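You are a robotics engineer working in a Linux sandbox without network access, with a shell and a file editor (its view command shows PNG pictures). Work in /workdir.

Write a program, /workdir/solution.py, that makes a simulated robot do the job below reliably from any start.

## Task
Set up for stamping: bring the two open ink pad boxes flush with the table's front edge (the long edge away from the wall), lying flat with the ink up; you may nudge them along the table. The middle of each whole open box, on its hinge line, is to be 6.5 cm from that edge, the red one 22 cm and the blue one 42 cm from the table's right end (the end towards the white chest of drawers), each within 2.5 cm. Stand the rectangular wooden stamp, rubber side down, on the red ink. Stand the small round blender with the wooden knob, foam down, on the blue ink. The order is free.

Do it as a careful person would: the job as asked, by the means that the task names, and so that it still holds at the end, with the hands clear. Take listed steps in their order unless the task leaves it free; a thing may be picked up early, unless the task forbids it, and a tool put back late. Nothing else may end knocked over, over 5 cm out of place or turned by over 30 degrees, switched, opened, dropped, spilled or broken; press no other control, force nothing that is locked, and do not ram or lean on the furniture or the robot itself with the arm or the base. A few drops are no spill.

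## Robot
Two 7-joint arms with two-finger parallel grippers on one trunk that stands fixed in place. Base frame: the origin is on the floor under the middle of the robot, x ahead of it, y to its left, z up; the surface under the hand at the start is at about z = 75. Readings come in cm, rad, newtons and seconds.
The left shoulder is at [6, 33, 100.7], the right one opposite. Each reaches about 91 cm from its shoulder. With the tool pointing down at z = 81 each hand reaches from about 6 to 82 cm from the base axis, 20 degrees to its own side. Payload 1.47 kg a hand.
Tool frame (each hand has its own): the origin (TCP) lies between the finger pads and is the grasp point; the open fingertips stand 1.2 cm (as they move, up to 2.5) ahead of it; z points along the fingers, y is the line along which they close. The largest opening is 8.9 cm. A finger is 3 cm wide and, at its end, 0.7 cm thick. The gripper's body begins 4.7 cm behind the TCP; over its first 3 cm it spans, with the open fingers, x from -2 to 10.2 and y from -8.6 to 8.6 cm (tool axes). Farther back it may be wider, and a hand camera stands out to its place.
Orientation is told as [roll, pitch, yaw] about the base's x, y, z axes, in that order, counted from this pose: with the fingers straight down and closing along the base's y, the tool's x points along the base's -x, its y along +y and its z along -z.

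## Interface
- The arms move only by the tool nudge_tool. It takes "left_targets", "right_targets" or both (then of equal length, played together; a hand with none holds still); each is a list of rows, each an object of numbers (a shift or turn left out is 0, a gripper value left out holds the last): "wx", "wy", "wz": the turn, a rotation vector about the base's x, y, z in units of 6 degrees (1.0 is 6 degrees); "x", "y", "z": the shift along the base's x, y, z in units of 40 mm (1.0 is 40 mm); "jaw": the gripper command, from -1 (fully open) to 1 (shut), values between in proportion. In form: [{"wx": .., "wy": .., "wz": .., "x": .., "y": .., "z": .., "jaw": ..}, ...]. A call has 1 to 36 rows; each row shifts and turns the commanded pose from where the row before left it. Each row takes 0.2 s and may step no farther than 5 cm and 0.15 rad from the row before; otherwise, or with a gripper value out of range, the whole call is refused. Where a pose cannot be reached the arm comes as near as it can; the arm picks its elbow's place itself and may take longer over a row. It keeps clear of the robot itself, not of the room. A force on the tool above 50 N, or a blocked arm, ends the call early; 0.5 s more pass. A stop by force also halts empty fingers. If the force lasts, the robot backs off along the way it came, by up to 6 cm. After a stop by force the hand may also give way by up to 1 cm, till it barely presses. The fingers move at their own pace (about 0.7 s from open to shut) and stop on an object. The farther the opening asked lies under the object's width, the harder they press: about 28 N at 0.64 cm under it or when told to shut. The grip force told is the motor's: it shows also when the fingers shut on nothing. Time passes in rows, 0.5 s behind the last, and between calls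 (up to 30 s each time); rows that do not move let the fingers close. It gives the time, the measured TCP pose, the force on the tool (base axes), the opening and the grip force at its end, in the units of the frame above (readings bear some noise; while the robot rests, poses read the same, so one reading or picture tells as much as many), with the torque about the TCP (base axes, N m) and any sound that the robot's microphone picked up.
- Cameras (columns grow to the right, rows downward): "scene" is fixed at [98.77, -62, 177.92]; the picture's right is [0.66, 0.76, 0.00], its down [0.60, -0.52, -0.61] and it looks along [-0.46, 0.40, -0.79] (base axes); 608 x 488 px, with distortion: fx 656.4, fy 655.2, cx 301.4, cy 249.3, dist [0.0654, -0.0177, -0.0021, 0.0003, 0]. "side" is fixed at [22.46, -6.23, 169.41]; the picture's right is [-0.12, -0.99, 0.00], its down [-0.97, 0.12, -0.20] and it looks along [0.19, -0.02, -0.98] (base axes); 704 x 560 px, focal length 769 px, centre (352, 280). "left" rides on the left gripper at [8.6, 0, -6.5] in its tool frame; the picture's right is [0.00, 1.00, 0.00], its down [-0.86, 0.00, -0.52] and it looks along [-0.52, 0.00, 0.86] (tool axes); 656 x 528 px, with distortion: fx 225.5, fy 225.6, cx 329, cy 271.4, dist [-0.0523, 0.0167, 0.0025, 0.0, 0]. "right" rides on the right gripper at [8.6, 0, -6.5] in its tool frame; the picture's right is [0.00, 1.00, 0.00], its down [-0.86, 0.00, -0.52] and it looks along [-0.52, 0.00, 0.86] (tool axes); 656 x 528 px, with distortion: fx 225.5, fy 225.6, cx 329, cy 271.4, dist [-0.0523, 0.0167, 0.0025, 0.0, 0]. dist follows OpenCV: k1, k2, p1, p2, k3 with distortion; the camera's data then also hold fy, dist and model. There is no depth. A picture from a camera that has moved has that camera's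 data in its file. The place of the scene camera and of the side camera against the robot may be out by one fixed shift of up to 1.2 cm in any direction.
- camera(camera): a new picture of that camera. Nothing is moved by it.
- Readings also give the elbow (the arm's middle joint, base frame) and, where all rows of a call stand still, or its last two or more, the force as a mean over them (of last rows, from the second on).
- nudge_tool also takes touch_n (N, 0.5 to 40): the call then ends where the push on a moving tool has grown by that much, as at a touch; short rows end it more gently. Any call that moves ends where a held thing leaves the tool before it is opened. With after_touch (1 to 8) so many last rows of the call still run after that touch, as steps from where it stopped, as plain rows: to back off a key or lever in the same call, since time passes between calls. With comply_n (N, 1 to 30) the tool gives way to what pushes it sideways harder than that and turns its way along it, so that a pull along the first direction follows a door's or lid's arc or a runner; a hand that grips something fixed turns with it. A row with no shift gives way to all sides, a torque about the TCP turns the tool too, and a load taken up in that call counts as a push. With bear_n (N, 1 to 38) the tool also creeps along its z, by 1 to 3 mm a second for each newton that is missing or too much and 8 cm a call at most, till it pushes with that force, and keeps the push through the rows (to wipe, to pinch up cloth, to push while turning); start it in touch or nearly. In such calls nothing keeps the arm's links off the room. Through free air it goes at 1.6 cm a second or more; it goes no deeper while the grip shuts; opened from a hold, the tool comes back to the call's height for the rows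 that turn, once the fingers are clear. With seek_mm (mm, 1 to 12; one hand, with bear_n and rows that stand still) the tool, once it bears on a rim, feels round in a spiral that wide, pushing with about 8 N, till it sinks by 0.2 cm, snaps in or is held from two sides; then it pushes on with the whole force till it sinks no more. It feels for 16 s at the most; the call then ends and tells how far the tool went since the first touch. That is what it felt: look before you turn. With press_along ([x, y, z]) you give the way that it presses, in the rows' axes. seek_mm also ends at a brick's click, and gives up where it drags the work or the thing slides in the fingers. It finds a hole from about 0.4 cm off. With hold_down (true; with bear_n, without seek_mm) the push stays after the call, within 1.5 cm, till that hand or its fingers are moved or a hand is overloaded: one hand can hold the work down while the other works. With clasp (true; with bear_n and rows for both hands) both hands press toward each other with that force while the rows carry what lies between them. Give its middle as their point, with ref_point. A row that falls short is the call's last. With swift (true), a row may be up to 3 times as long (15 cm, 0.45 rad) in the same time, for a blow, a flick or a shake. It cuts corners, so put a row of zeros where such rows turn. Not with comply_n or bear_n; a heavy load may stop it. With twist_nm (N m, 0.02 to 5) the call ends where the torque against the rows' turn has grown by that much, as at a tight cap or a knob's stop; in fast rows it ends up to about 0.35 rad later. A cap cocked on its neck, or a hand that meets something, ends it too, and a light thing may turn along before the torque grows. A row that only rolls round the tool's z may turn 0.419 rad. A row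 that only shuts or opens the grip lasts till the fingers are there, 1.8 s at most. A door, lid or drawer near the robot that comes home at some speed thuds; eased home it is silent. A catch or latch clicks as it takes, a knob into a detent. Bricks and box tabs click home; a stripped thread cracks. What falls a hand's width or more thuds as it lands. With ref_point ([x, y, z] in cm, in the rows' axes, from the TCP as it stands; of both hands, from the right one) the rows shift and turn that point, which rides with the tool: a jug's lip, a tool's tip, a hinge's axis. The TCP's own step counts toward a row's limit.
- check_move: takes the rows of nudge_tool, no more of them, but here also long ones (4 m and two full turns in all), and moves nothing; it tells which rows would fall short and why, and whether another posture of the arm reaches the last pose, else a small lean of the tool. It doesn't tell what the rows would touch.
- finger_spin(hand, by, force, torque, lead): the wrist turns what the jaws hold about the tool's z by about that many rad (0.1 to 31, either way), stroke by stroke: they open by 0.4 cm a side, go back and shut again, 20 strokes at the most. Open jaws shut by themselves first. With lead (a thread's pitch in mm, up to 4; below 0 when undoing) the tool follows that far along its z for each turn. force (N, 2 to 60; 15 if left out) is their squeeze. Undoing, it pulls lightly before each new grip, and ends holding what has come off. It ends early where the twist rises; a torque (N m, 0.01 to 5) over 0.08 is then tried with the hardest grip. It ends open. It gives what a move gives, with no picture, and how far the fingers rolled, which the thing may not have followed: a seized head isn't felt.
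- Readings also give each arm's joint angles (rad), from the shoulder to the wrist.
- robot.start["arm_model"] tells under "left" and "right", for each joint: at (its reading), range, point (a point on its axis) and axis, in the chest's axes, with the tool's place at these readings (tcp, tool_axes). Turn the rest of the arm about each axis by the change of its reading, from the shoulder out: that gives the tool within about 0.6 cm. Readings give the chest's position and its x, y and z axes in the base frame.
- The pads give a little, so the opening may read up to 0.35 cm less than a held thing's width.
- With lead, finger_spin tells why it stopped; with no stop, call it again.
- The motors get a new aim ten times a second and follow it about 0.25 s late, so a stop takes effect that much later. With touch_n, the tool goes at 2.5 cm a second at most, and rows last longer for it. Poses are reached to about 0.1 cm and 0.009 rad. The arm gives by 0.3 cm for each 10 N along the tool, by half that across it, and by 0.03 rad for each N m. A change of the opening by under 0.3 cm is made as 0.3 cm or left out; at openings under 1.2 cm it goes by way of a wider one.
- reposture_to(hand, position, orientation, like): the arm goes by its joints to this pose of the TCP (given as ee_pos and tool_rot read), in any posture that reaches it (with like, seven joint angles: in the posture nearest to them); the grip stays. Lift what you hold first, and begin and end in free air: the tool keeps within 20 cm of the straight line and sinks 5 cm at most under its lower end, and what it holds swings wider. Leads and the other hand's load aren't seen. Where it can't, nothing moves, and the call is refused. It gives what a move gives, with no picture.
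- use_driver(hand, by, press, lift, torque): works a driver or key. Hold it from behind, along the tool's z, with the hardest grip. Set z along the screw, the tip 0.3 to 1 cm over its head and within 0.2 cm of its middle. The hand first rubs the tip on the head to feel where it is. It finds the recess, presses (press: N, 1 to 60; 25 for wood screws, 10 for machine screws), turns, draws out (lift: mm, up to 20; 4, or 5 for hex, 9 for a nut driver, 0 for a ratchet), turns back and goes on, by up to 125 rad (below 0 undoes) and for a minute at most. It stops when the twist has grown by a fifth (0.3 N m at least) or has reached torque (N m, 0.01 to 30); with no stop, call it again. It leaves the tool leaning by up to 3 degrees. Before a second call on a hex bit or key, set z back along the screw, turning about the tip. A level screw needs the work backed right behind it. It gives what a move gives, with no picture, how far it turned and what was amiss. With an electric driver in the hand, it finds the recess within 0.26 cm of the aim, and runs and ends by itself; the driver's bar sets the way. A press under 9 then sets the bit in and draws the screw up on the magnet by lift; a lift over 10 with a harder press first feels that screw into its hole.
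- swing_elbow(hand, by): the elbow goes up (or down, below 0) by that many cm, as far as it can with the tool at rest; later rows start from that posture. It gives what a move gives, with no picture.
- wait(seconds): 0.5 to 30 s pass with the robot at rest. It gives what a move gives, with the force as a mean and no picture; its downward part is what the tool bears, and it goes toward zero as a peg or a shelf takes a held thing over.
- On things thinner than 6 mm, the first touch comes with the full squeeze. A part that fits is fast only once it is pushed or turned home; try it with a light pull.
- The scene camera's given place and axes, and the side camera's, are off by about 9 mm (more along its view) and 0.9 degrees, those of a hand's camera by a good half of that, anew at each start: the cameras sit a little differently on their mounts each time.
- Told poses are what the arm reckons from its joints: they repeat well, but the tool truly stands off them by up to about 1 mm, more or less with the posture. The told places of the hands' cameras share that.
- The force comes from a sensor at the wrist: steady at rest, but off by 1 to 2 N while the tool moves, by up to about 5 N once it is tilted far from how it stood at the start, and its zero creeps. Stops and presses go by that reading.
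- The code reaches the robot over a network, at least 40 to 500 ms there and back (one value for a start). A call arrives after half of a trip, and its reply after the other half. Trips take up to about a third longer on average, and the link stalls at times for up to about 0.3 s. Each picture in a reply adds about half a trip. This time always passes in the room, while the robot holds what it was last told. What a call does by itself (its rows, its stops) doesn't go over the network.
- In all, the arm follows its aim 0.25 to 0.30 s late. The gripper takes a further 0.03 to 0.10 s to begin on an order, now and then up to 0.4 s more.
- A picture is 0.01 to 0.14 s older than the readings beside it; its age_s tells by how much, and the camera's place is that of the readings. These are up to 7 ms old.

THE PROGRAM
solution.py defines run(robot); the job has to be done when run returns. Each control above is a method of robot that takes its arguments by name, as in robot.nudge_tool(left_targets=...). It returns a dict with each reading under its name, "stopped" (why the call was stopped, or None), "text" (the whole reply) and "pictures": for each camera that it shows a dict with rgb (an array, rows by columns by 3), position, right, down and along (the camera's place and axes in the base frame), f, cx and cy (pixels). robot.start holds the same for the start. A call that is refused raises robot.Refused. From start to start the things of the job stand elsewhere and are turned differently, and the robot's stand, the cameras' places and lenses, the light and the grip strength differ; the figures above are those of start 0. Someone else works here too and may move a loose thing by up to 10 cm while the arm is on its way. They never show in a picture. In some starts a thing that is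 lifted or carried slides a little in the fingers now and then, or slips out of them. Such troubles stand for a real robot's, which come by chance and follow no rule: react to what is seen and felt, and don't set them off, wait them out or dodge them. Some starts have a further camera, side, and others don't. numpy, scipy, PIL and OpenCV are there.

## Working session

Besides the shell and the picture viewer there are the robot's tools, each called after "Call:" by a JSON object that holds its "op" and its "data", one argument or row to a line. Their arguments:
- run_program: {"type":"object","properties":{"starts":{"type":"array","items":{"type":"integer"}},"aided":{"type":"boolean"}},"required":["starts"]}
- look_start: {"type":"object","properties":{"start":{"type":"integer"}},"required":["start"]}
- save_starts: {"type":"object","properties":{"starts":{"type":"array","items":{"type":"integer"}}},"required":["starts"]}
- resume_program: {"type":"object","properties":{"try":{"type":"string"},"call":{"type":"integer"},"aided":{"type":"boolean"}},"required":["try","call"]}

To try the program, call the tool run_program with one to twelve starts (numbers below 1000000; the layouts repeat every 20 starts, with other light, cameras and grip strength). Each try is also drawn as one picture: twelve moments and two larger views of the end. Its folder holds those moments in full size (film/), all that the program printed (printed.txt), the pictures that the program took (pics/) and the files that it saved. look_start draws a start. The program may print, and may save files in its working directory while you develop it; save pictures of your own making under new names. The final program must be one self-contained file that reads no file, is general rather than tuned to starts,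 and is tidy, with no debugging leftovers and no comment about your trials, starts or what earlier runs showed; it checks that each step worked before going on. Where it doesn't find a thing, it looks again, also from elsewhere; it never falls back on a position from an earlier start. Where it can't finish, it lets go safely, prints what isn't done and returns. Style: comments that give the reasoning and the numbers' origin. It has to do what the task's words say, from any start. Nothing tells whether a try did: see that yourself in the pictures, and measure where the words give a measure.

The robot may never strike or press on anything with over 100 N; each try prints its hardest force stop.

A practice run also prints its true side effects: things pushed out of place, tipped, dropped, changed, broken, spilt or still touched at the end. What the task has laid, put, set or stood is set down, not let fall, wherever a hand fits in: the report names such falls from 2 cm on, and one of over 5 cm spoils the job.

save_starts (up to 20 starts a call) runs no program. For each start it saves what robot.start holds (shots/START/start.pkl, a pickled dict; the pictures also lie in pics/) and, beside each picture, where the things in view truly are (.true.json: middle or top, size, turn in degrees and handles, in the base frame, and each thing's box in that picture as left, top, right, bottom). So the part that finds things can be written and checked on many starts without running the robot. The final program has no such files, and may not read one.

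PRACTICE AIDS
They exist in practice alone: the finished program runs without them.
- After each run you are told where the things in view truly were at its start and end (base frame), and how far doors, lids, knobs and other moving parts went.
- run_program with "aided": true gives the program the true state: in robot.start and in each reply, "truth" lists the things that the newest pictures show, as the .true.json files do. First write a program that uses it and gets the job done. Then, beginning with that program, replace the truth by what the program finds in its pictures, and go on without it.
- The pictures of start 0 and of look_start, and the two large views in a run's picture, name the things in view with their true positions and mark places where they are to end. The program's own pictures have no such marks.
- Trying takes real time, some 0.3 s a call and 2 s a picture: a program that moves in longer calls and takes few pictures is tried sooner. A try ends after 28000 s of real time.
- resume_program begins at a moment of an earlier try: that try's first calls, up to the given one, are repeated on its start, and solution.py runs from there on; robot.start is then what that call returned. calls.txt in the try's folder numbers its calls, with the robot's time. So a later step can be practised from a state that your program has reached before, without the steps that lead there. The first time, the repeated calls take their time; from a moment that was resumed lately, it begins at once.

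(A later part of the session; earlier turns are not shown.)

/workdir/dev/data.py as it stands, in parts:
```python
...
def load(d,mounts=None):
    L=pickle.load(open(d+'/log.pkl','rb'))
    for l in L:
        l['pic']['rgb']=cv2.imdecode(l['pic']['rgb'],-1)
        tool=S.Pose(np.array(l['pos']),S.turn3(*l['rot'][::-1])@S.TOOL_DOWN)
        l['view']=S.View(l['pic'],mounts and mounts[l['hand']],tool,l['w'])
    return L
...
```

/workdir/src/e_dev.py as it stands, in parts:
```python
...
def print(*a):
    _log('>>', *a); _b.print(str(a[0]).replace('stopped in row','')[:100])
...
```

Call:
{"op": "run_program", "data": {
  "starts": [7300,7301,7302,7303,7304,7305,7306,7307,7308,7309]
}}

```text
start 7300: the program ran to its end; ended at 319 s after 179 calls; force stops 0; side effects: none; picture: runs/026_start7300/film.png
truly, at the start (base frame, cm): ink pad middle [57.4, -1.6, 75.8], turned -90.0 degrees; right end of the table top [50.0, -10.0, 75.0], turned -90.0 degrees; ink pad middle [55.0, -19.3, 75.8], turned -90.0 degrees; wooden block stamp middle [58.2, -37.9, 76.2], turned 84.0 degrees; ink red top [51.4, -19.3, 76.4], turned -90.0 degrees; foam ink blender middle [38.7, 12.0, 78.0], turned 127.0 degrees; ink blue top [53.8, -1.6, 76.4], turned -90.0 degrees; bone folder middle [74.0, 2.5, 75.3], turned -6.0 degrees; kraft gift tag middle [71.0, -5.5, 75.0], turned -90.0 degrees; cream gift tag middle [71.0, -14.5, 75.0], turned -90.0 degrees; punched card dot middle [65.0, -34.0, 75.0], turned 110.0 degrees
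truly, at the end (base frame, cm): ink pad middle [44.2, -1.0, 75.8], turned -90.0 degrees; right end of the table top [50.0, -10.0, 75.0], turned -90.0 degrees; ink pad middle [44.0, -21.2, 75.8], turned -90.0 degrees; wooden block stamp middle [40.3, -21.0, 77.6], turned 90.0 degrees; ink red top [40.4, -21.2, 76.4], turned -90.0 degrees; foam ink blender middle [40.6, -1.1, 79.4], turned 127.0 degrees; ink blue top [40.6, -1.0, 76.4], turned -90.0 degrees; tea-stained ribbon middle [64.9, 45.0, 75.1], its own corners [[64.5, 82.4, 75.2], [64.5, 7.8, 75.0], [65.8, 7.8, 75.2], [65.8, 82.3, 75.3]], 100% lying open; punched card dot middle [65.0, -34.0, 75.0], turned 110.0 degrees; punched card dot middle [66.2, -36.2, 75.0], turned -10.0 degrees; punched card dot middle [67.5, -32.5, 75.0], turned -90.0 degrees; punched card dot middle [69.8, -35.0, 75.0], turned -50.0 degrees; punched card dot middle [70.4, -30.8, 75.0], turned 30.0 degrees
Trying again: the stamp has slid in the fingers.
Done.

start 7301: the program ran to its end; ended at 260 s after 146 calls; force stops 0; side effects: none; picture: runs/026_start7301/film.png
truly, at the start (base frame, cm): ink pad middle [57.1, -1.2, 75.8], turned -90.0 degrees; right end of the table top [50.0, -10.0, 75.0], turned -90.0 degrees; ink pad middle [55.0, -16.8, 75.8], turned -90.0 degrees; wooden block stamp middle [52.3, -36.5, 76.2], turned 34.0 degrees; ink red top [51.4, -16.8, 76.4], turned -90.0 degrees; foam ink blender middle [45.6, 16.0, 78.0], turned 66.0 degrees; ink blue top [53.5, -1.2, 76.4], turned -90.0 degrees; punched card dot middle [65.0, -34.0, 75.0], turned 110.0 degrees; punched card dot middle [66.2, -36.2, 75.0], turned -10.0 degrees; punched card dot middle [67.5, -32.5, 75.0],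 turned -90.0 degrees; white gift tag middle [71.0, -23.5, 75.0], turned -90.0 degrees; cream gift tag middle [71.0, -14.5, 75.0], turned -90.0 degrees; kraft gift tag middle [71.0, -5.5, 75.0], turned -90.0 degrees
truly, at the end (base frame, cm): ink pad middle [44.1, -1.2, 75.8], turned -90.0 degrees; right end of the table top [50.0, -10.0, 75.0], turned -90.0 degrees; ink pad middle [44.2, -21.1, 75.8], turned -90.0 degrees; wooden block stamp middle [40.7, -21.1, 77.6], turned 90.0 degrees; ink red top [40.6, -21.1, 76.4], turned -90.0 degrees; foam ink blender middle [40.5, -1.4, 79.4], turned 67.0 degrees; ink blue top [40.5, -1.2, 76.4], turned -90.0 degrees; tea-stained ribbon middle [64.9, 45.0, 75.1], its own corners [[64.4, 82.4, 75.2], [64.5, 7.8, 75.0], [65.8, 7.8, 75.2], [65.8, 82.4, 75.3]], 100% lying open; punched card dot middle [65.0, -34.0, 75.0], turned 110.0 degrees; punched card dot middle [66.2, -36.2, 75.0], turned -10.0 degrees; punched card dot middle [67.5, -32.5, 75.0], turned -90.0 degrees; punched card dot middle [70.4, -30.8, 75.0], turned 30.0 degrees; white gift tag middle [71.0, -23.5, 75.0], turned -90.0 degrees
Done.

start 7302: the program ran to its end; ended at 219 s after 150 calls; force stops 0; side effects: none; picture: runs/026_start7302/film.png
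truly, at the start (base frame, cm): ink pad middle [59.3, 0.0, 75.8], turned -90.0 degrees; right end of the table top [55.0, -10.0, 75.0], turned -90.0 degrees; ink pad middle [60.0, -15.0, 75.8], turned -90.0 degrees; wooden block stamp middle [63.1, -25.1, 76.2], turned 80.0 degrees; ink red top [56.4, -15.0, 76.4], turned -90.0 degrees; foam ink blender middle [45.4, 20.1, 78.0], turned -43.0 degrees; ink blue top [55.7, 0.0, 76.4], turned -90.0 degrees; white gift tag middle [76.0, -23.5, 75.0], turned -90.0 degrees; cream gift tag middle [76.0, -14.5, 75.0], turned -90.0 degrees; kraft gift tag middle [76.0, -5.5, 75.0], turned -90.0 degrees
truly, at the end (base frame, cm): ink pad middle [49.2, -1.1, 75.8], turned -90.0 degrees; right end of the table top [55.0, -10.0, 75.0], turned -90.0 degrees; ink pad middle [49.5, -20.9, 75.8], turned -89.0 degrees; wooden block stamp middle [46.2, -20.9, 77.6], turned 91.0 degrees; ink red top [45.9, -20.9, 76.4], turned -89.0 degrees; foam ink blender middle [45.6, -1.2, 79.4], turned -42.0 degrees; ink blue top [45.6, -1.1, 76.4], turned -90.0 degrees; tea-stained ribbon middle [69.9, 45.0, 75.1], its own corners [[69.5, 82.4, 75.2], [69.5, 7.8, 75.0], [70.8, 7.8, 75.2], [70.8, 82.3, 75.3]], 100% lying open; punched card dot middle [70.0, -34.0, 75.0], turned 110.0 degrees; punched card dot middle [72.5, -32.5, 75.0], turned -90.0 degrees
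Done.

start 7303: the program ran to its end; ended at 550 s after 294 calls; force stops 0; side effects: stamp tipped; picture: runs/026_start7303/film.png
truly, at the start (base frame, cm): ink pad middle [58.7, 5.8, 75.8], turned -90.0 degrees; right end of the table top [55.0, -5.0, 75.0], turned -90.0 degrees; ink pad middle [60.8, -13.3, 75.8], turned -90.0 degrees; wooden block stamp middle [55.5, -35.6, 76.2], turned -106.0 degrees; ink red top [57.2, -13.3, 76.4], turned -90.0 degrees; foam ink blender middle [53.5, 18.4, 78.0], turned 4.0 degrees; ink blue top [55.1, 5.8, 76.4], turned -90.0 degrees
truly, at the end (base frame, cm): ink pad middle [49.0, 4.1, 75.8], turned -90.0 degrees; right end of the table top [55.0, -5.0, 75.0], turned -90.0 degrees; ink pad middle [49.0, -16.1, 75.8], turned -90.0 degrees; wooden block stamp middle [55.2, -32.7, 76.6], turned -90.0 degrees; ink red top [45.4, -16.0, 76.4], turned -90.0 degrees; foam ink blender middle [45.4, 4.0, 79.4], turned 4.0 degrees; ink blue top [45.4, 4.1, 76.4], turned -90.0 degrees; tea-stained ribbon middle [69.9, 50.0, 75.1], its own corners [[69.5, 87.4, 75.2], [69.5, 12.8, 75.0], [70.8, 12.8, 75.2], [70.8, 87.3, 75.3]], 100% lying open; punched card dot middle [70.0, -29.0, 75.0], turned 110.0 degrees; punched card dot middle [71.2, -31.2, 75.0], turned -10.0 degrees; punched card dot middle [73.8, -33.4, 75.0], turned 70.0 degrees; punched card dot middle [72.5, -27.5, 75.0], turned -90.0 degrees
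Trying again: the stamp is nowhere to be seen.
Trying again: the stamp is nowhere to be seen.
Not done: the stamp is not standing on the red ink.

start 7304: the program ran to its end; ended at 233 s after 137 calls; force stops 0; side effects: none; picture: runs/026_start7304/film.png
truly, at the start (base frame, cm): ink pad middle [67.8, -0.9, 75.8], turned -90.0 degrees; right end of the table top [60.0, -10.0, 75.0], turned -90.0 degrees; ink pad middle [65.4, -19.9, 75.8], turned -90.0 degrees; wooden block stamp middle [60.7, -31.9, 76.2], turned 17.0 degrees; ink red top [61.8, -19.9, 76.4], turned -90.0 degrees; foam ink blender middle [55.3, 13.8, 78.0], turned 177.0 degrees; ink blue top [64.2, -0.9, 76.4], turned -90.0 degrees
truly, at the end (base frame, cm): ink pad middle [54.2, -1.3, 75.8], turned -90.0 degrees; right end of the table top [60.0, -10.0, 75.0], turned -90.0 degrees; ink pad middle [53.9, -21.4, 75.8], turned -91.0 degrees; wooden block stamp middle [50.4, -21.2, 77.6], turned 88.0 degrees; ink red top [50.3, -21.3, 76.4], turned -91.0 degrees; foam ink blender middle [50.5, -1.1, 79.4], turned 176.0 degrees; ink blue top [50.6, -1.2, 76.4], turned -90.0 degrees; tea-stained ribbon middle [74.9, 45.0, 75.1], its own corners [[74.5, 82.4, 75.2], [74.5, 7.8, 75.0], [75.8, 7.8, 75.2], [75.8, 82.3, 75.3]], 100% lying open; punched card dot middle [75.0, -34.0, 75.0], turned 110.0 degrees
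Done.

start 7305: the program ran to its end; ended at 234 s after 153 calls; force stops 0; side effects: none; picture: runs/026_start7305/film.png
truly, at the start (base frame, cm): ink pad middle [59.7, 7.9, 75.8], turned -90.0 degrees; right end of the table top [55.0, -5.0, 75.0], turned -90.0 degrees; ink pad middle [60.2, -12.5, 75.8], turned -90.0 degrees; wooden block stamp middle [55.0, -27.3, 76.2], turned 89.0 degrees; ink red top [56.6, -12.5, 76.4], turned -90.0 degrees; foam ink blender middle [54.5, 17.3, 78.0], turned -159.0 degrees; ink blue top [56.1, 7.9, 76.4], turned -90.0 degrees
truly, at the end (base frame, cm): ink pad middle [49.2, 4.1, 75.8], turned -90.0 degrees; right end of the table top [55.0, -5.0, 75.0], turned -90.0 degrees; ink pad middle [49.3, -15.8, 75.8], turned -90.0 degrees; wooden block stamp middle [45.9, -15.9, 77.6], turned 90.0 degrees; ink red top [45.7, -15.8, 76.4], turned -90.0 degrees; foam ink blender middle [45.6, 4.2, 79.4], turned -160.0 degrees; ink blue top [45.6, 4.2, 76.4], turned -90.0 degrees; tea-stained ribbon middle [69.9, 50.0, 75.1], its own corners [[69.5, 87.4, 75.2], [69.5, 12.8, 75.0], [70.8, 12.8, 75.2], [70.8, 87.3, 75.3]], 100% lying open; punched card dot middle [70.0, -29.0, 75.0], turned 110.0 degrees; punched card dot middle [71.2, -31.2, 75.0], turned -10.0 degrees; punched card dot middle [73.8, -33.4, 75.0], turned 70.0 degrees; punched card dot middle [72.5, -27.5, 75.0], turned -90.0 degrees
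Trying again: the stamp is not where it was.
Done.

start 7306: the program ran to its end; ended at 258 s after 148 calls; force stops 0; side effects: none; picture: runs/026_start7306/film.png
truly, at the start (base frame, cm): ink pad middle [61.1, -2.3, 75.8], turned -90.0 degrees; right end of the table top [55.0, -10.0, 75.0], turned -90.0 degrees; ink pad middle [60.6, -20.2, 75.8], turned -90.0 degrees; wooden block stamp middle [60.9, -33.6, 76.2], turned -16.0 degrees; ink red top [57.0, -20.2, 76.4], turned -90.0 degrees; foam ink blender middle [56.3, 13.5, 78.0], turned 13.0 degrees; ink blue top [57.5, -2.3, 76.4], turned -90.0 degrees
truly, at the end (base frame, cm): ink pad middle [49.0, -0.8, 75.8], turned -90.0 degrees; right end of the table top [55.0, -10.0, 75.0], turned -90.0 degrees; ink pad middle [49.0, -21.2, 75.8], turned -90.0 degrees; wooden block stamp middle [45.4, -21.6, 77.6], turned -90.0 degrees; ink red top [45.4, -21.2, 76.4], turned -90.0 degrees; foam ink blender middle [45.1, -0.9, 79.4], turned 12.0 degrees; ink blue top [45.4, -0.9, 76.4], turned -90.0 degrees; tea-stained ribbon middle [69.9, 45.0, 75.1], its own corners [[69.5, 82.4, 75.2], [69.5, 7.8, 75.0], [70.8, 7.8, 75.2], [70.8, 82.3, 75.3]], 100% lying open; punched card dot middle [70.0, -34.0, 75.0], turned 110.0 degrees; punched card dot middle [72.5, -32.5, 75.0], turned -90.0 degrees; punched card dot middle [74.8, -35.0, 75.0], turned -50.0 degrees
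Done.

start 7307: the program ran to its end; ended at 275 s after 161 calls; force stops 0; side effects: none; picture: runs/026_start7307/film.png
truly, at the start (base frame, cm): ink pad middle [53.3, 2.5, 75.8], turned -90.0 degrees; right end of the table top [50.0, -5.0, 75.0], turned -90.0 degrees; ink pad middle [53.4, -13.3, 75.8], turned -90.0 degrees; wooden block stamp middle [55.1, -25.2, 76.2], turned 24.0 degrees; ink red top [49.8, -13.3, 76.4], turned -90.0 degrees; foam ink blender middle [61.5, 19.0, 78.0], turned -2.0 degrees; ink blue top [49.7, 2.5, 76.4], turned -90.0 degrees; punched card dot middle [65.0, -29.0, 75.0], turned 110.0 degrees; punched card dot middle [66.2, -31.2, 75.0], turned -10.0 degrees; punched card dot middle [67.5, -27.5, 75.0], turned -90.0 degrees; punched card dot middle [70.4, -25.8, 75.0], turned 30.0 degrees; white gift tag middle [71.0, -18.5, 75.0], turned -90.0 degrees; cream gift tag middle [71.0, -9.5, 75.0], turned -90.0 degrees; kraft gift tag middle [71.0, -0.5, 75.0], turned -90.0 degrees; bone folder middle [74.0, 7.5, 75.3], turned -6.0 degrees
truly, at the end (base frame, cm): ink pad middle [44.1, 3.6, 75.8], turned -90.0 degrees; right end of the table top [50.0, -5.0, 75.0], turned -90.0 degrees; ink pad middle [44.0, -16.0, 75.8], turned -90.0 degrees; wooden block stamp middle [40.4, -15.9, 77.6], turned 90.0 degrees; ink red top [40.4, -16.0, 76.4], turned -90.0 degrees; foam ink blender middle [40.4, 3.5, 79.4], turned -1.0 degrees; ink blue top [40.5, 3.7, 76.4], turned -90.0 degrees; tea-stained ribbon middle [64.9, 50.0, 75.1], its own corners [[64.4, 87.4, 75.2], [64.5, 12.8, 75.0], [65.8, 12.8, 75.2], [65.8, 87.4, 75.3]], 100% lying open; punched card dot middle [65.0, -29.0, 75.0], turned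 110.0 degrees; punched card dot middle [66.2, -31.2, 75.0], turned -10.0 degrees; punched card dot middle [68.8, -33.4, 75.0], turned 70.0 degrees; punched card dot middle [67.5, -27.5, 75.0], turned -90.0 degrees; punched card dot middle [69.8, -30.0, 75.0], turned -50.0 degrees; punched card dot middle [70.4, -25.8, 75.0], turned 30.0 degrees
Done.

start 7308: the program ran to its end; ended at 317 s after 156 calls; force stops 0; side effects: none; picture: runs/026_start7308/film.png
truly, at the start (base frame, cm): ink pad middle [59.7, -0.5, 75.8], turned -90.0 degrees; right end of the table top [55.0, -10.0, 75.0], turned -90.0 degrees; ink pad middle [62.3, -18.9, 75.8], turned -90.0 degrees; wooden block stamp middle [63.1, -32.3, 76.2], turned -157.0 degrees; ink red top [58.7, -18.9, 76.4], turned -90.0 degrees; foam ink blender middle [47.2, 13.5, 78.0], turned -41.0 degrees; ink blue top [56.1, -0.5, 76.4], turned -90.0 degrees
truly, at the end (base frame, cm): ink pad middle [49.1, -1.2, 75.8], turned -90.0 degrees; right end of the table top [55.0, -10.0, 75.0], turned -90.0 degrees; ink pad middle [49.0, -21.0, 75.8], turned -90.0 degrees; wooden block stamp middle [45.5, -20.9, 77.6], turned -90.0 degrees; ink red top [45.4, -21.0, 76.4], turned -90.0 degrees; foam ink blender middle [45.5, -0.9, 79.4], turned -41.0 degrees; ink blue top [45.5, -1.2, 76.4], turned -90.0 degrees; tea-stained ribbon middle [69.9, 45.0, 75.1], its own corners [[69.5, 82.4, 75.2], [69.5, 7.8, 75.0], [70.8, 7.8, 75.2], [70.8, 82.3, 75.3]], 100% lying open; punched card dot middle [70.0, -34.0, 75.0], turned 110.0 degrees; punched card dot middle [71.2, -36.2, 75.0], turned -10.0 degrees; punched card dot middle [72.5, -32.5, 75.0], turned -90.0 degrees
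Trying again: the red box is not where it was.
Done.

start 7309: the program ran to its end; ended at 241 s after 145 calls; force stops 0; side effects: none; picture: runs/026_start7309/film.png
truly, at the start (base frame, cm): ink pad middle [60.2, 12.2, 75.8], turned -90.0 degrees; right end of the table top [55.0, -5.0, 75.0], turned -90.0 degrees; ink pad middle [56.5, -14.2, 75.8], turned -90.0 degrees; wooden block stamp middle [60.3, -26.1, 76.2], turned -46.0 degrees; ink red top [52.9, -14.2, 76.4], turned -90.0 degrees; foam ink blender middle [46.6, 21.2, 78.0], turned 167.0 degrees; ink blue top [56.6, 12.2, 76.4], turned -90.0 degrees; white gift tag middle [76.0, -18.5, 75.0], turned -90.0 degrees; cream gift tag middle [76.0, -9.5, 75.0], turned -90.0 degrees; kraft gift tag middle [76.0, -0.5, 75.0], turned -90.0 degrees
truly, at the end (base frame, cm): ink pad middle [49.3, 4.1, 75.8], turned -90.0 degrees; right end of the table top [55.0, -5.0, 75.0], turned -90.0 degrees; ink pad middle [49.2, -15.9, 75.8], turned -90.0 degrees; wooden block stamp middle [45.7, -15.8, 77.6], turned -90.0 degrees; ink red top [45.6, -15.9, 76.4], turned -90.0 degrees; foam ink blender middle [45.8, 4.1, 79.4], turned 167.0 degrees; ink blue top [45.7, 4.1, 76.4], turned -90.0 degrees; tea-stained ribbon middle [69.9, 50.0, 75.1], its own corners [[69.5, 87.4, 75.2], [69.5, 12.8, 75.0], [70.8, 12.8, 75.2], [70.8, 87.3, 75.3]], 100% lying open; punched card dot middle [70.0, -29.0, 75.0], turned 110.0 degrees; punched card dot middle [71.2, -31.2, 75.0], turned -10.0 degrees; punched card dot middle [73.8, -33.4, 75.0], turned 70.0 degrees; punched card dot middle [72.5, -27.5, 75.0], turned -90.0 degrees
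Done.
```

View /workdir/runs/026_start7303/film.png

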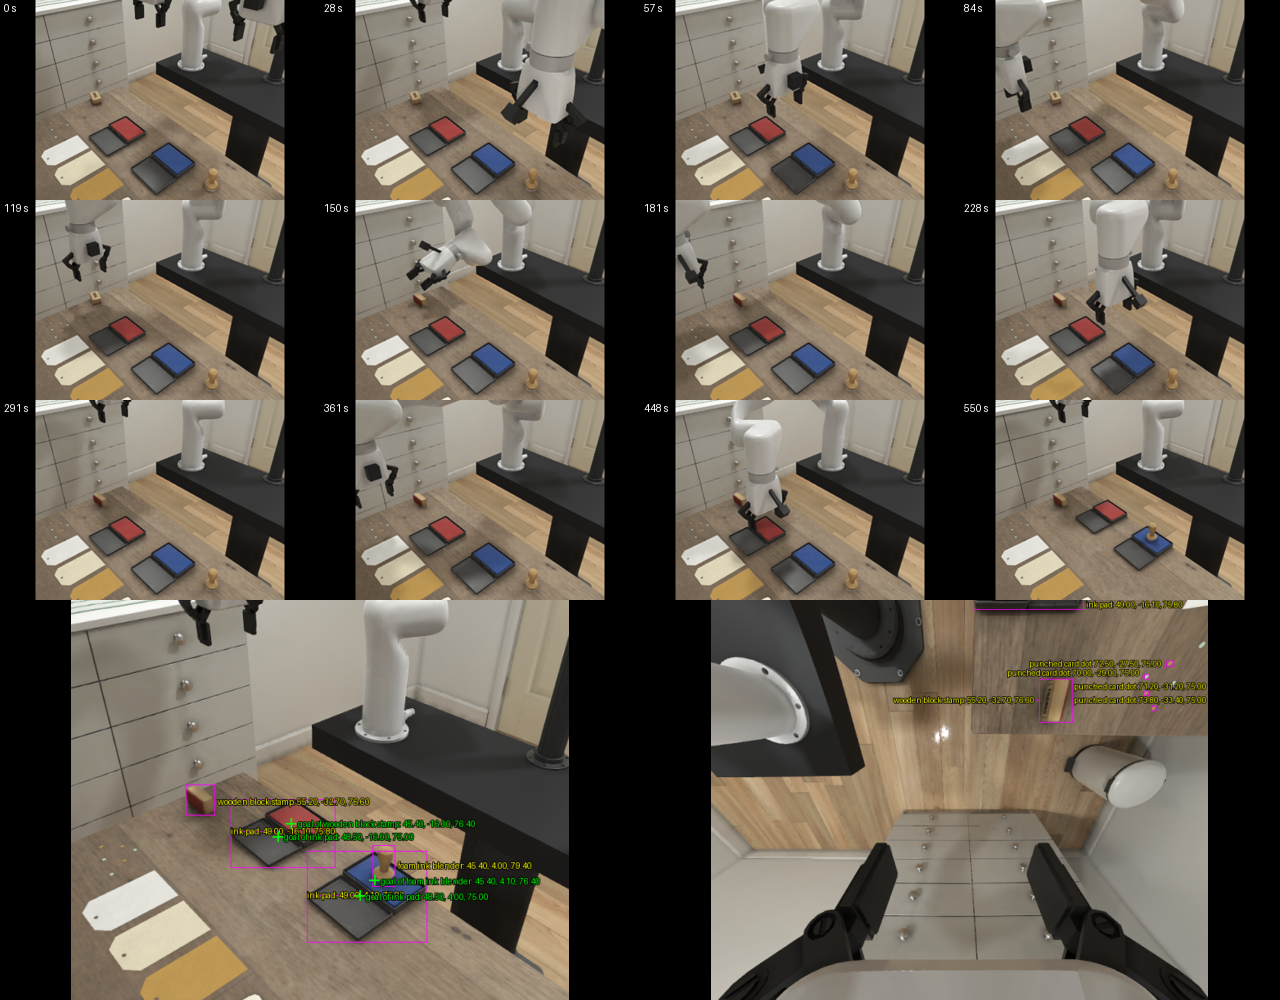

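```bash
cd /workdir; python3 - <<'E'
import glob,json,numpy as np
np.set_printoptions(precision=1,suppress=True)
fs=[f for f in sorted(glob.glob('runs/026_start7303/pics/*.json')) if 'true' not in f]
print(len(fs))
print('; '.join(f"{f.split('/')[-1][:5]} {np.array(json.load(open(f))['position']).round().astype(int)}" for f in fs[:40]))
E
```

```text
133
000_l [ 28  13 115]; 000_r [ 34 -19 114]; 000_s [ 94  44 133]; 000_s [ 53 -11 172]; 005_r [ 56 -13 105]; 007_r [ 66 -26 102]; 010_r [ 66  -8 100]; 012_r [ 57 -22  95]; 016_l [ 55   5 104]; 019_l [ 64  19 102]; 021_l [ 64   1 101]; 024_l [55 14 95]; 028_r [ 56 -30 100]; 031_r [55  6 94]; 033_r [65 -4 94]; 036_r [ 55 -15  94]; 039_r [ 52 -19  95]; 041_r [ 63 -30  94]; 044_r [ 52 -40  94]; 047_r [ 70 -30 100]; 049_r [ 72 -15  94]; 052_r [ 81 -25  94]; 054_r [ 72 -36  94]; 057_r [ 72 -15  94]; 059_r [ 81 -26  94]; 062_r [ 72 -36  94]; 064_r [ 56 -12 100]; 067_r [ 56 -21  94]; 069_r [ 67 -32  94]; 072_r [ 56 -43  94]; 074_r [ 65 -38  97]; 077_r [ 65 -38  88]; 080_r [ 64 -39  84]; 084_r [ 64 -38  86]; 086_r [ 65 -35  86]; 088_r [ 65 -33  86]; 099_r [ 40 -33 108]; 102_r [ 60 -33 100]; 104_r [ 55 -22  95]; 106_r [ 66 -33  94]
```

```bash
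cd /workdir && ls && wc -l src/*.py solution.py && cat build.sh
```

```text
aided_v1.py
build.sh
dev
pics
runs
shots
solution.py
src
src_bak_019
src_bak_025
start0
summ.py
v
   172 src/a_head.py
   565 src/b_see.py
   348 src/c_scene.py
   564 src/d_job.py
    43 src/e_dev.py
  1649 solution.py
  3341 total
#!/bin/bash
# build.sh [dev] [extra files]
cd /workdir
cat src/[a-d]_*.py > solution.py
if [ "$1" = dev ]; then shift; cat src/e_dev.py "$@" >> solution.py; fi
python3 -m pyflakes solution.py 2>/dev/null | head; python3 -c "import solution"; wc -l solution.py
```

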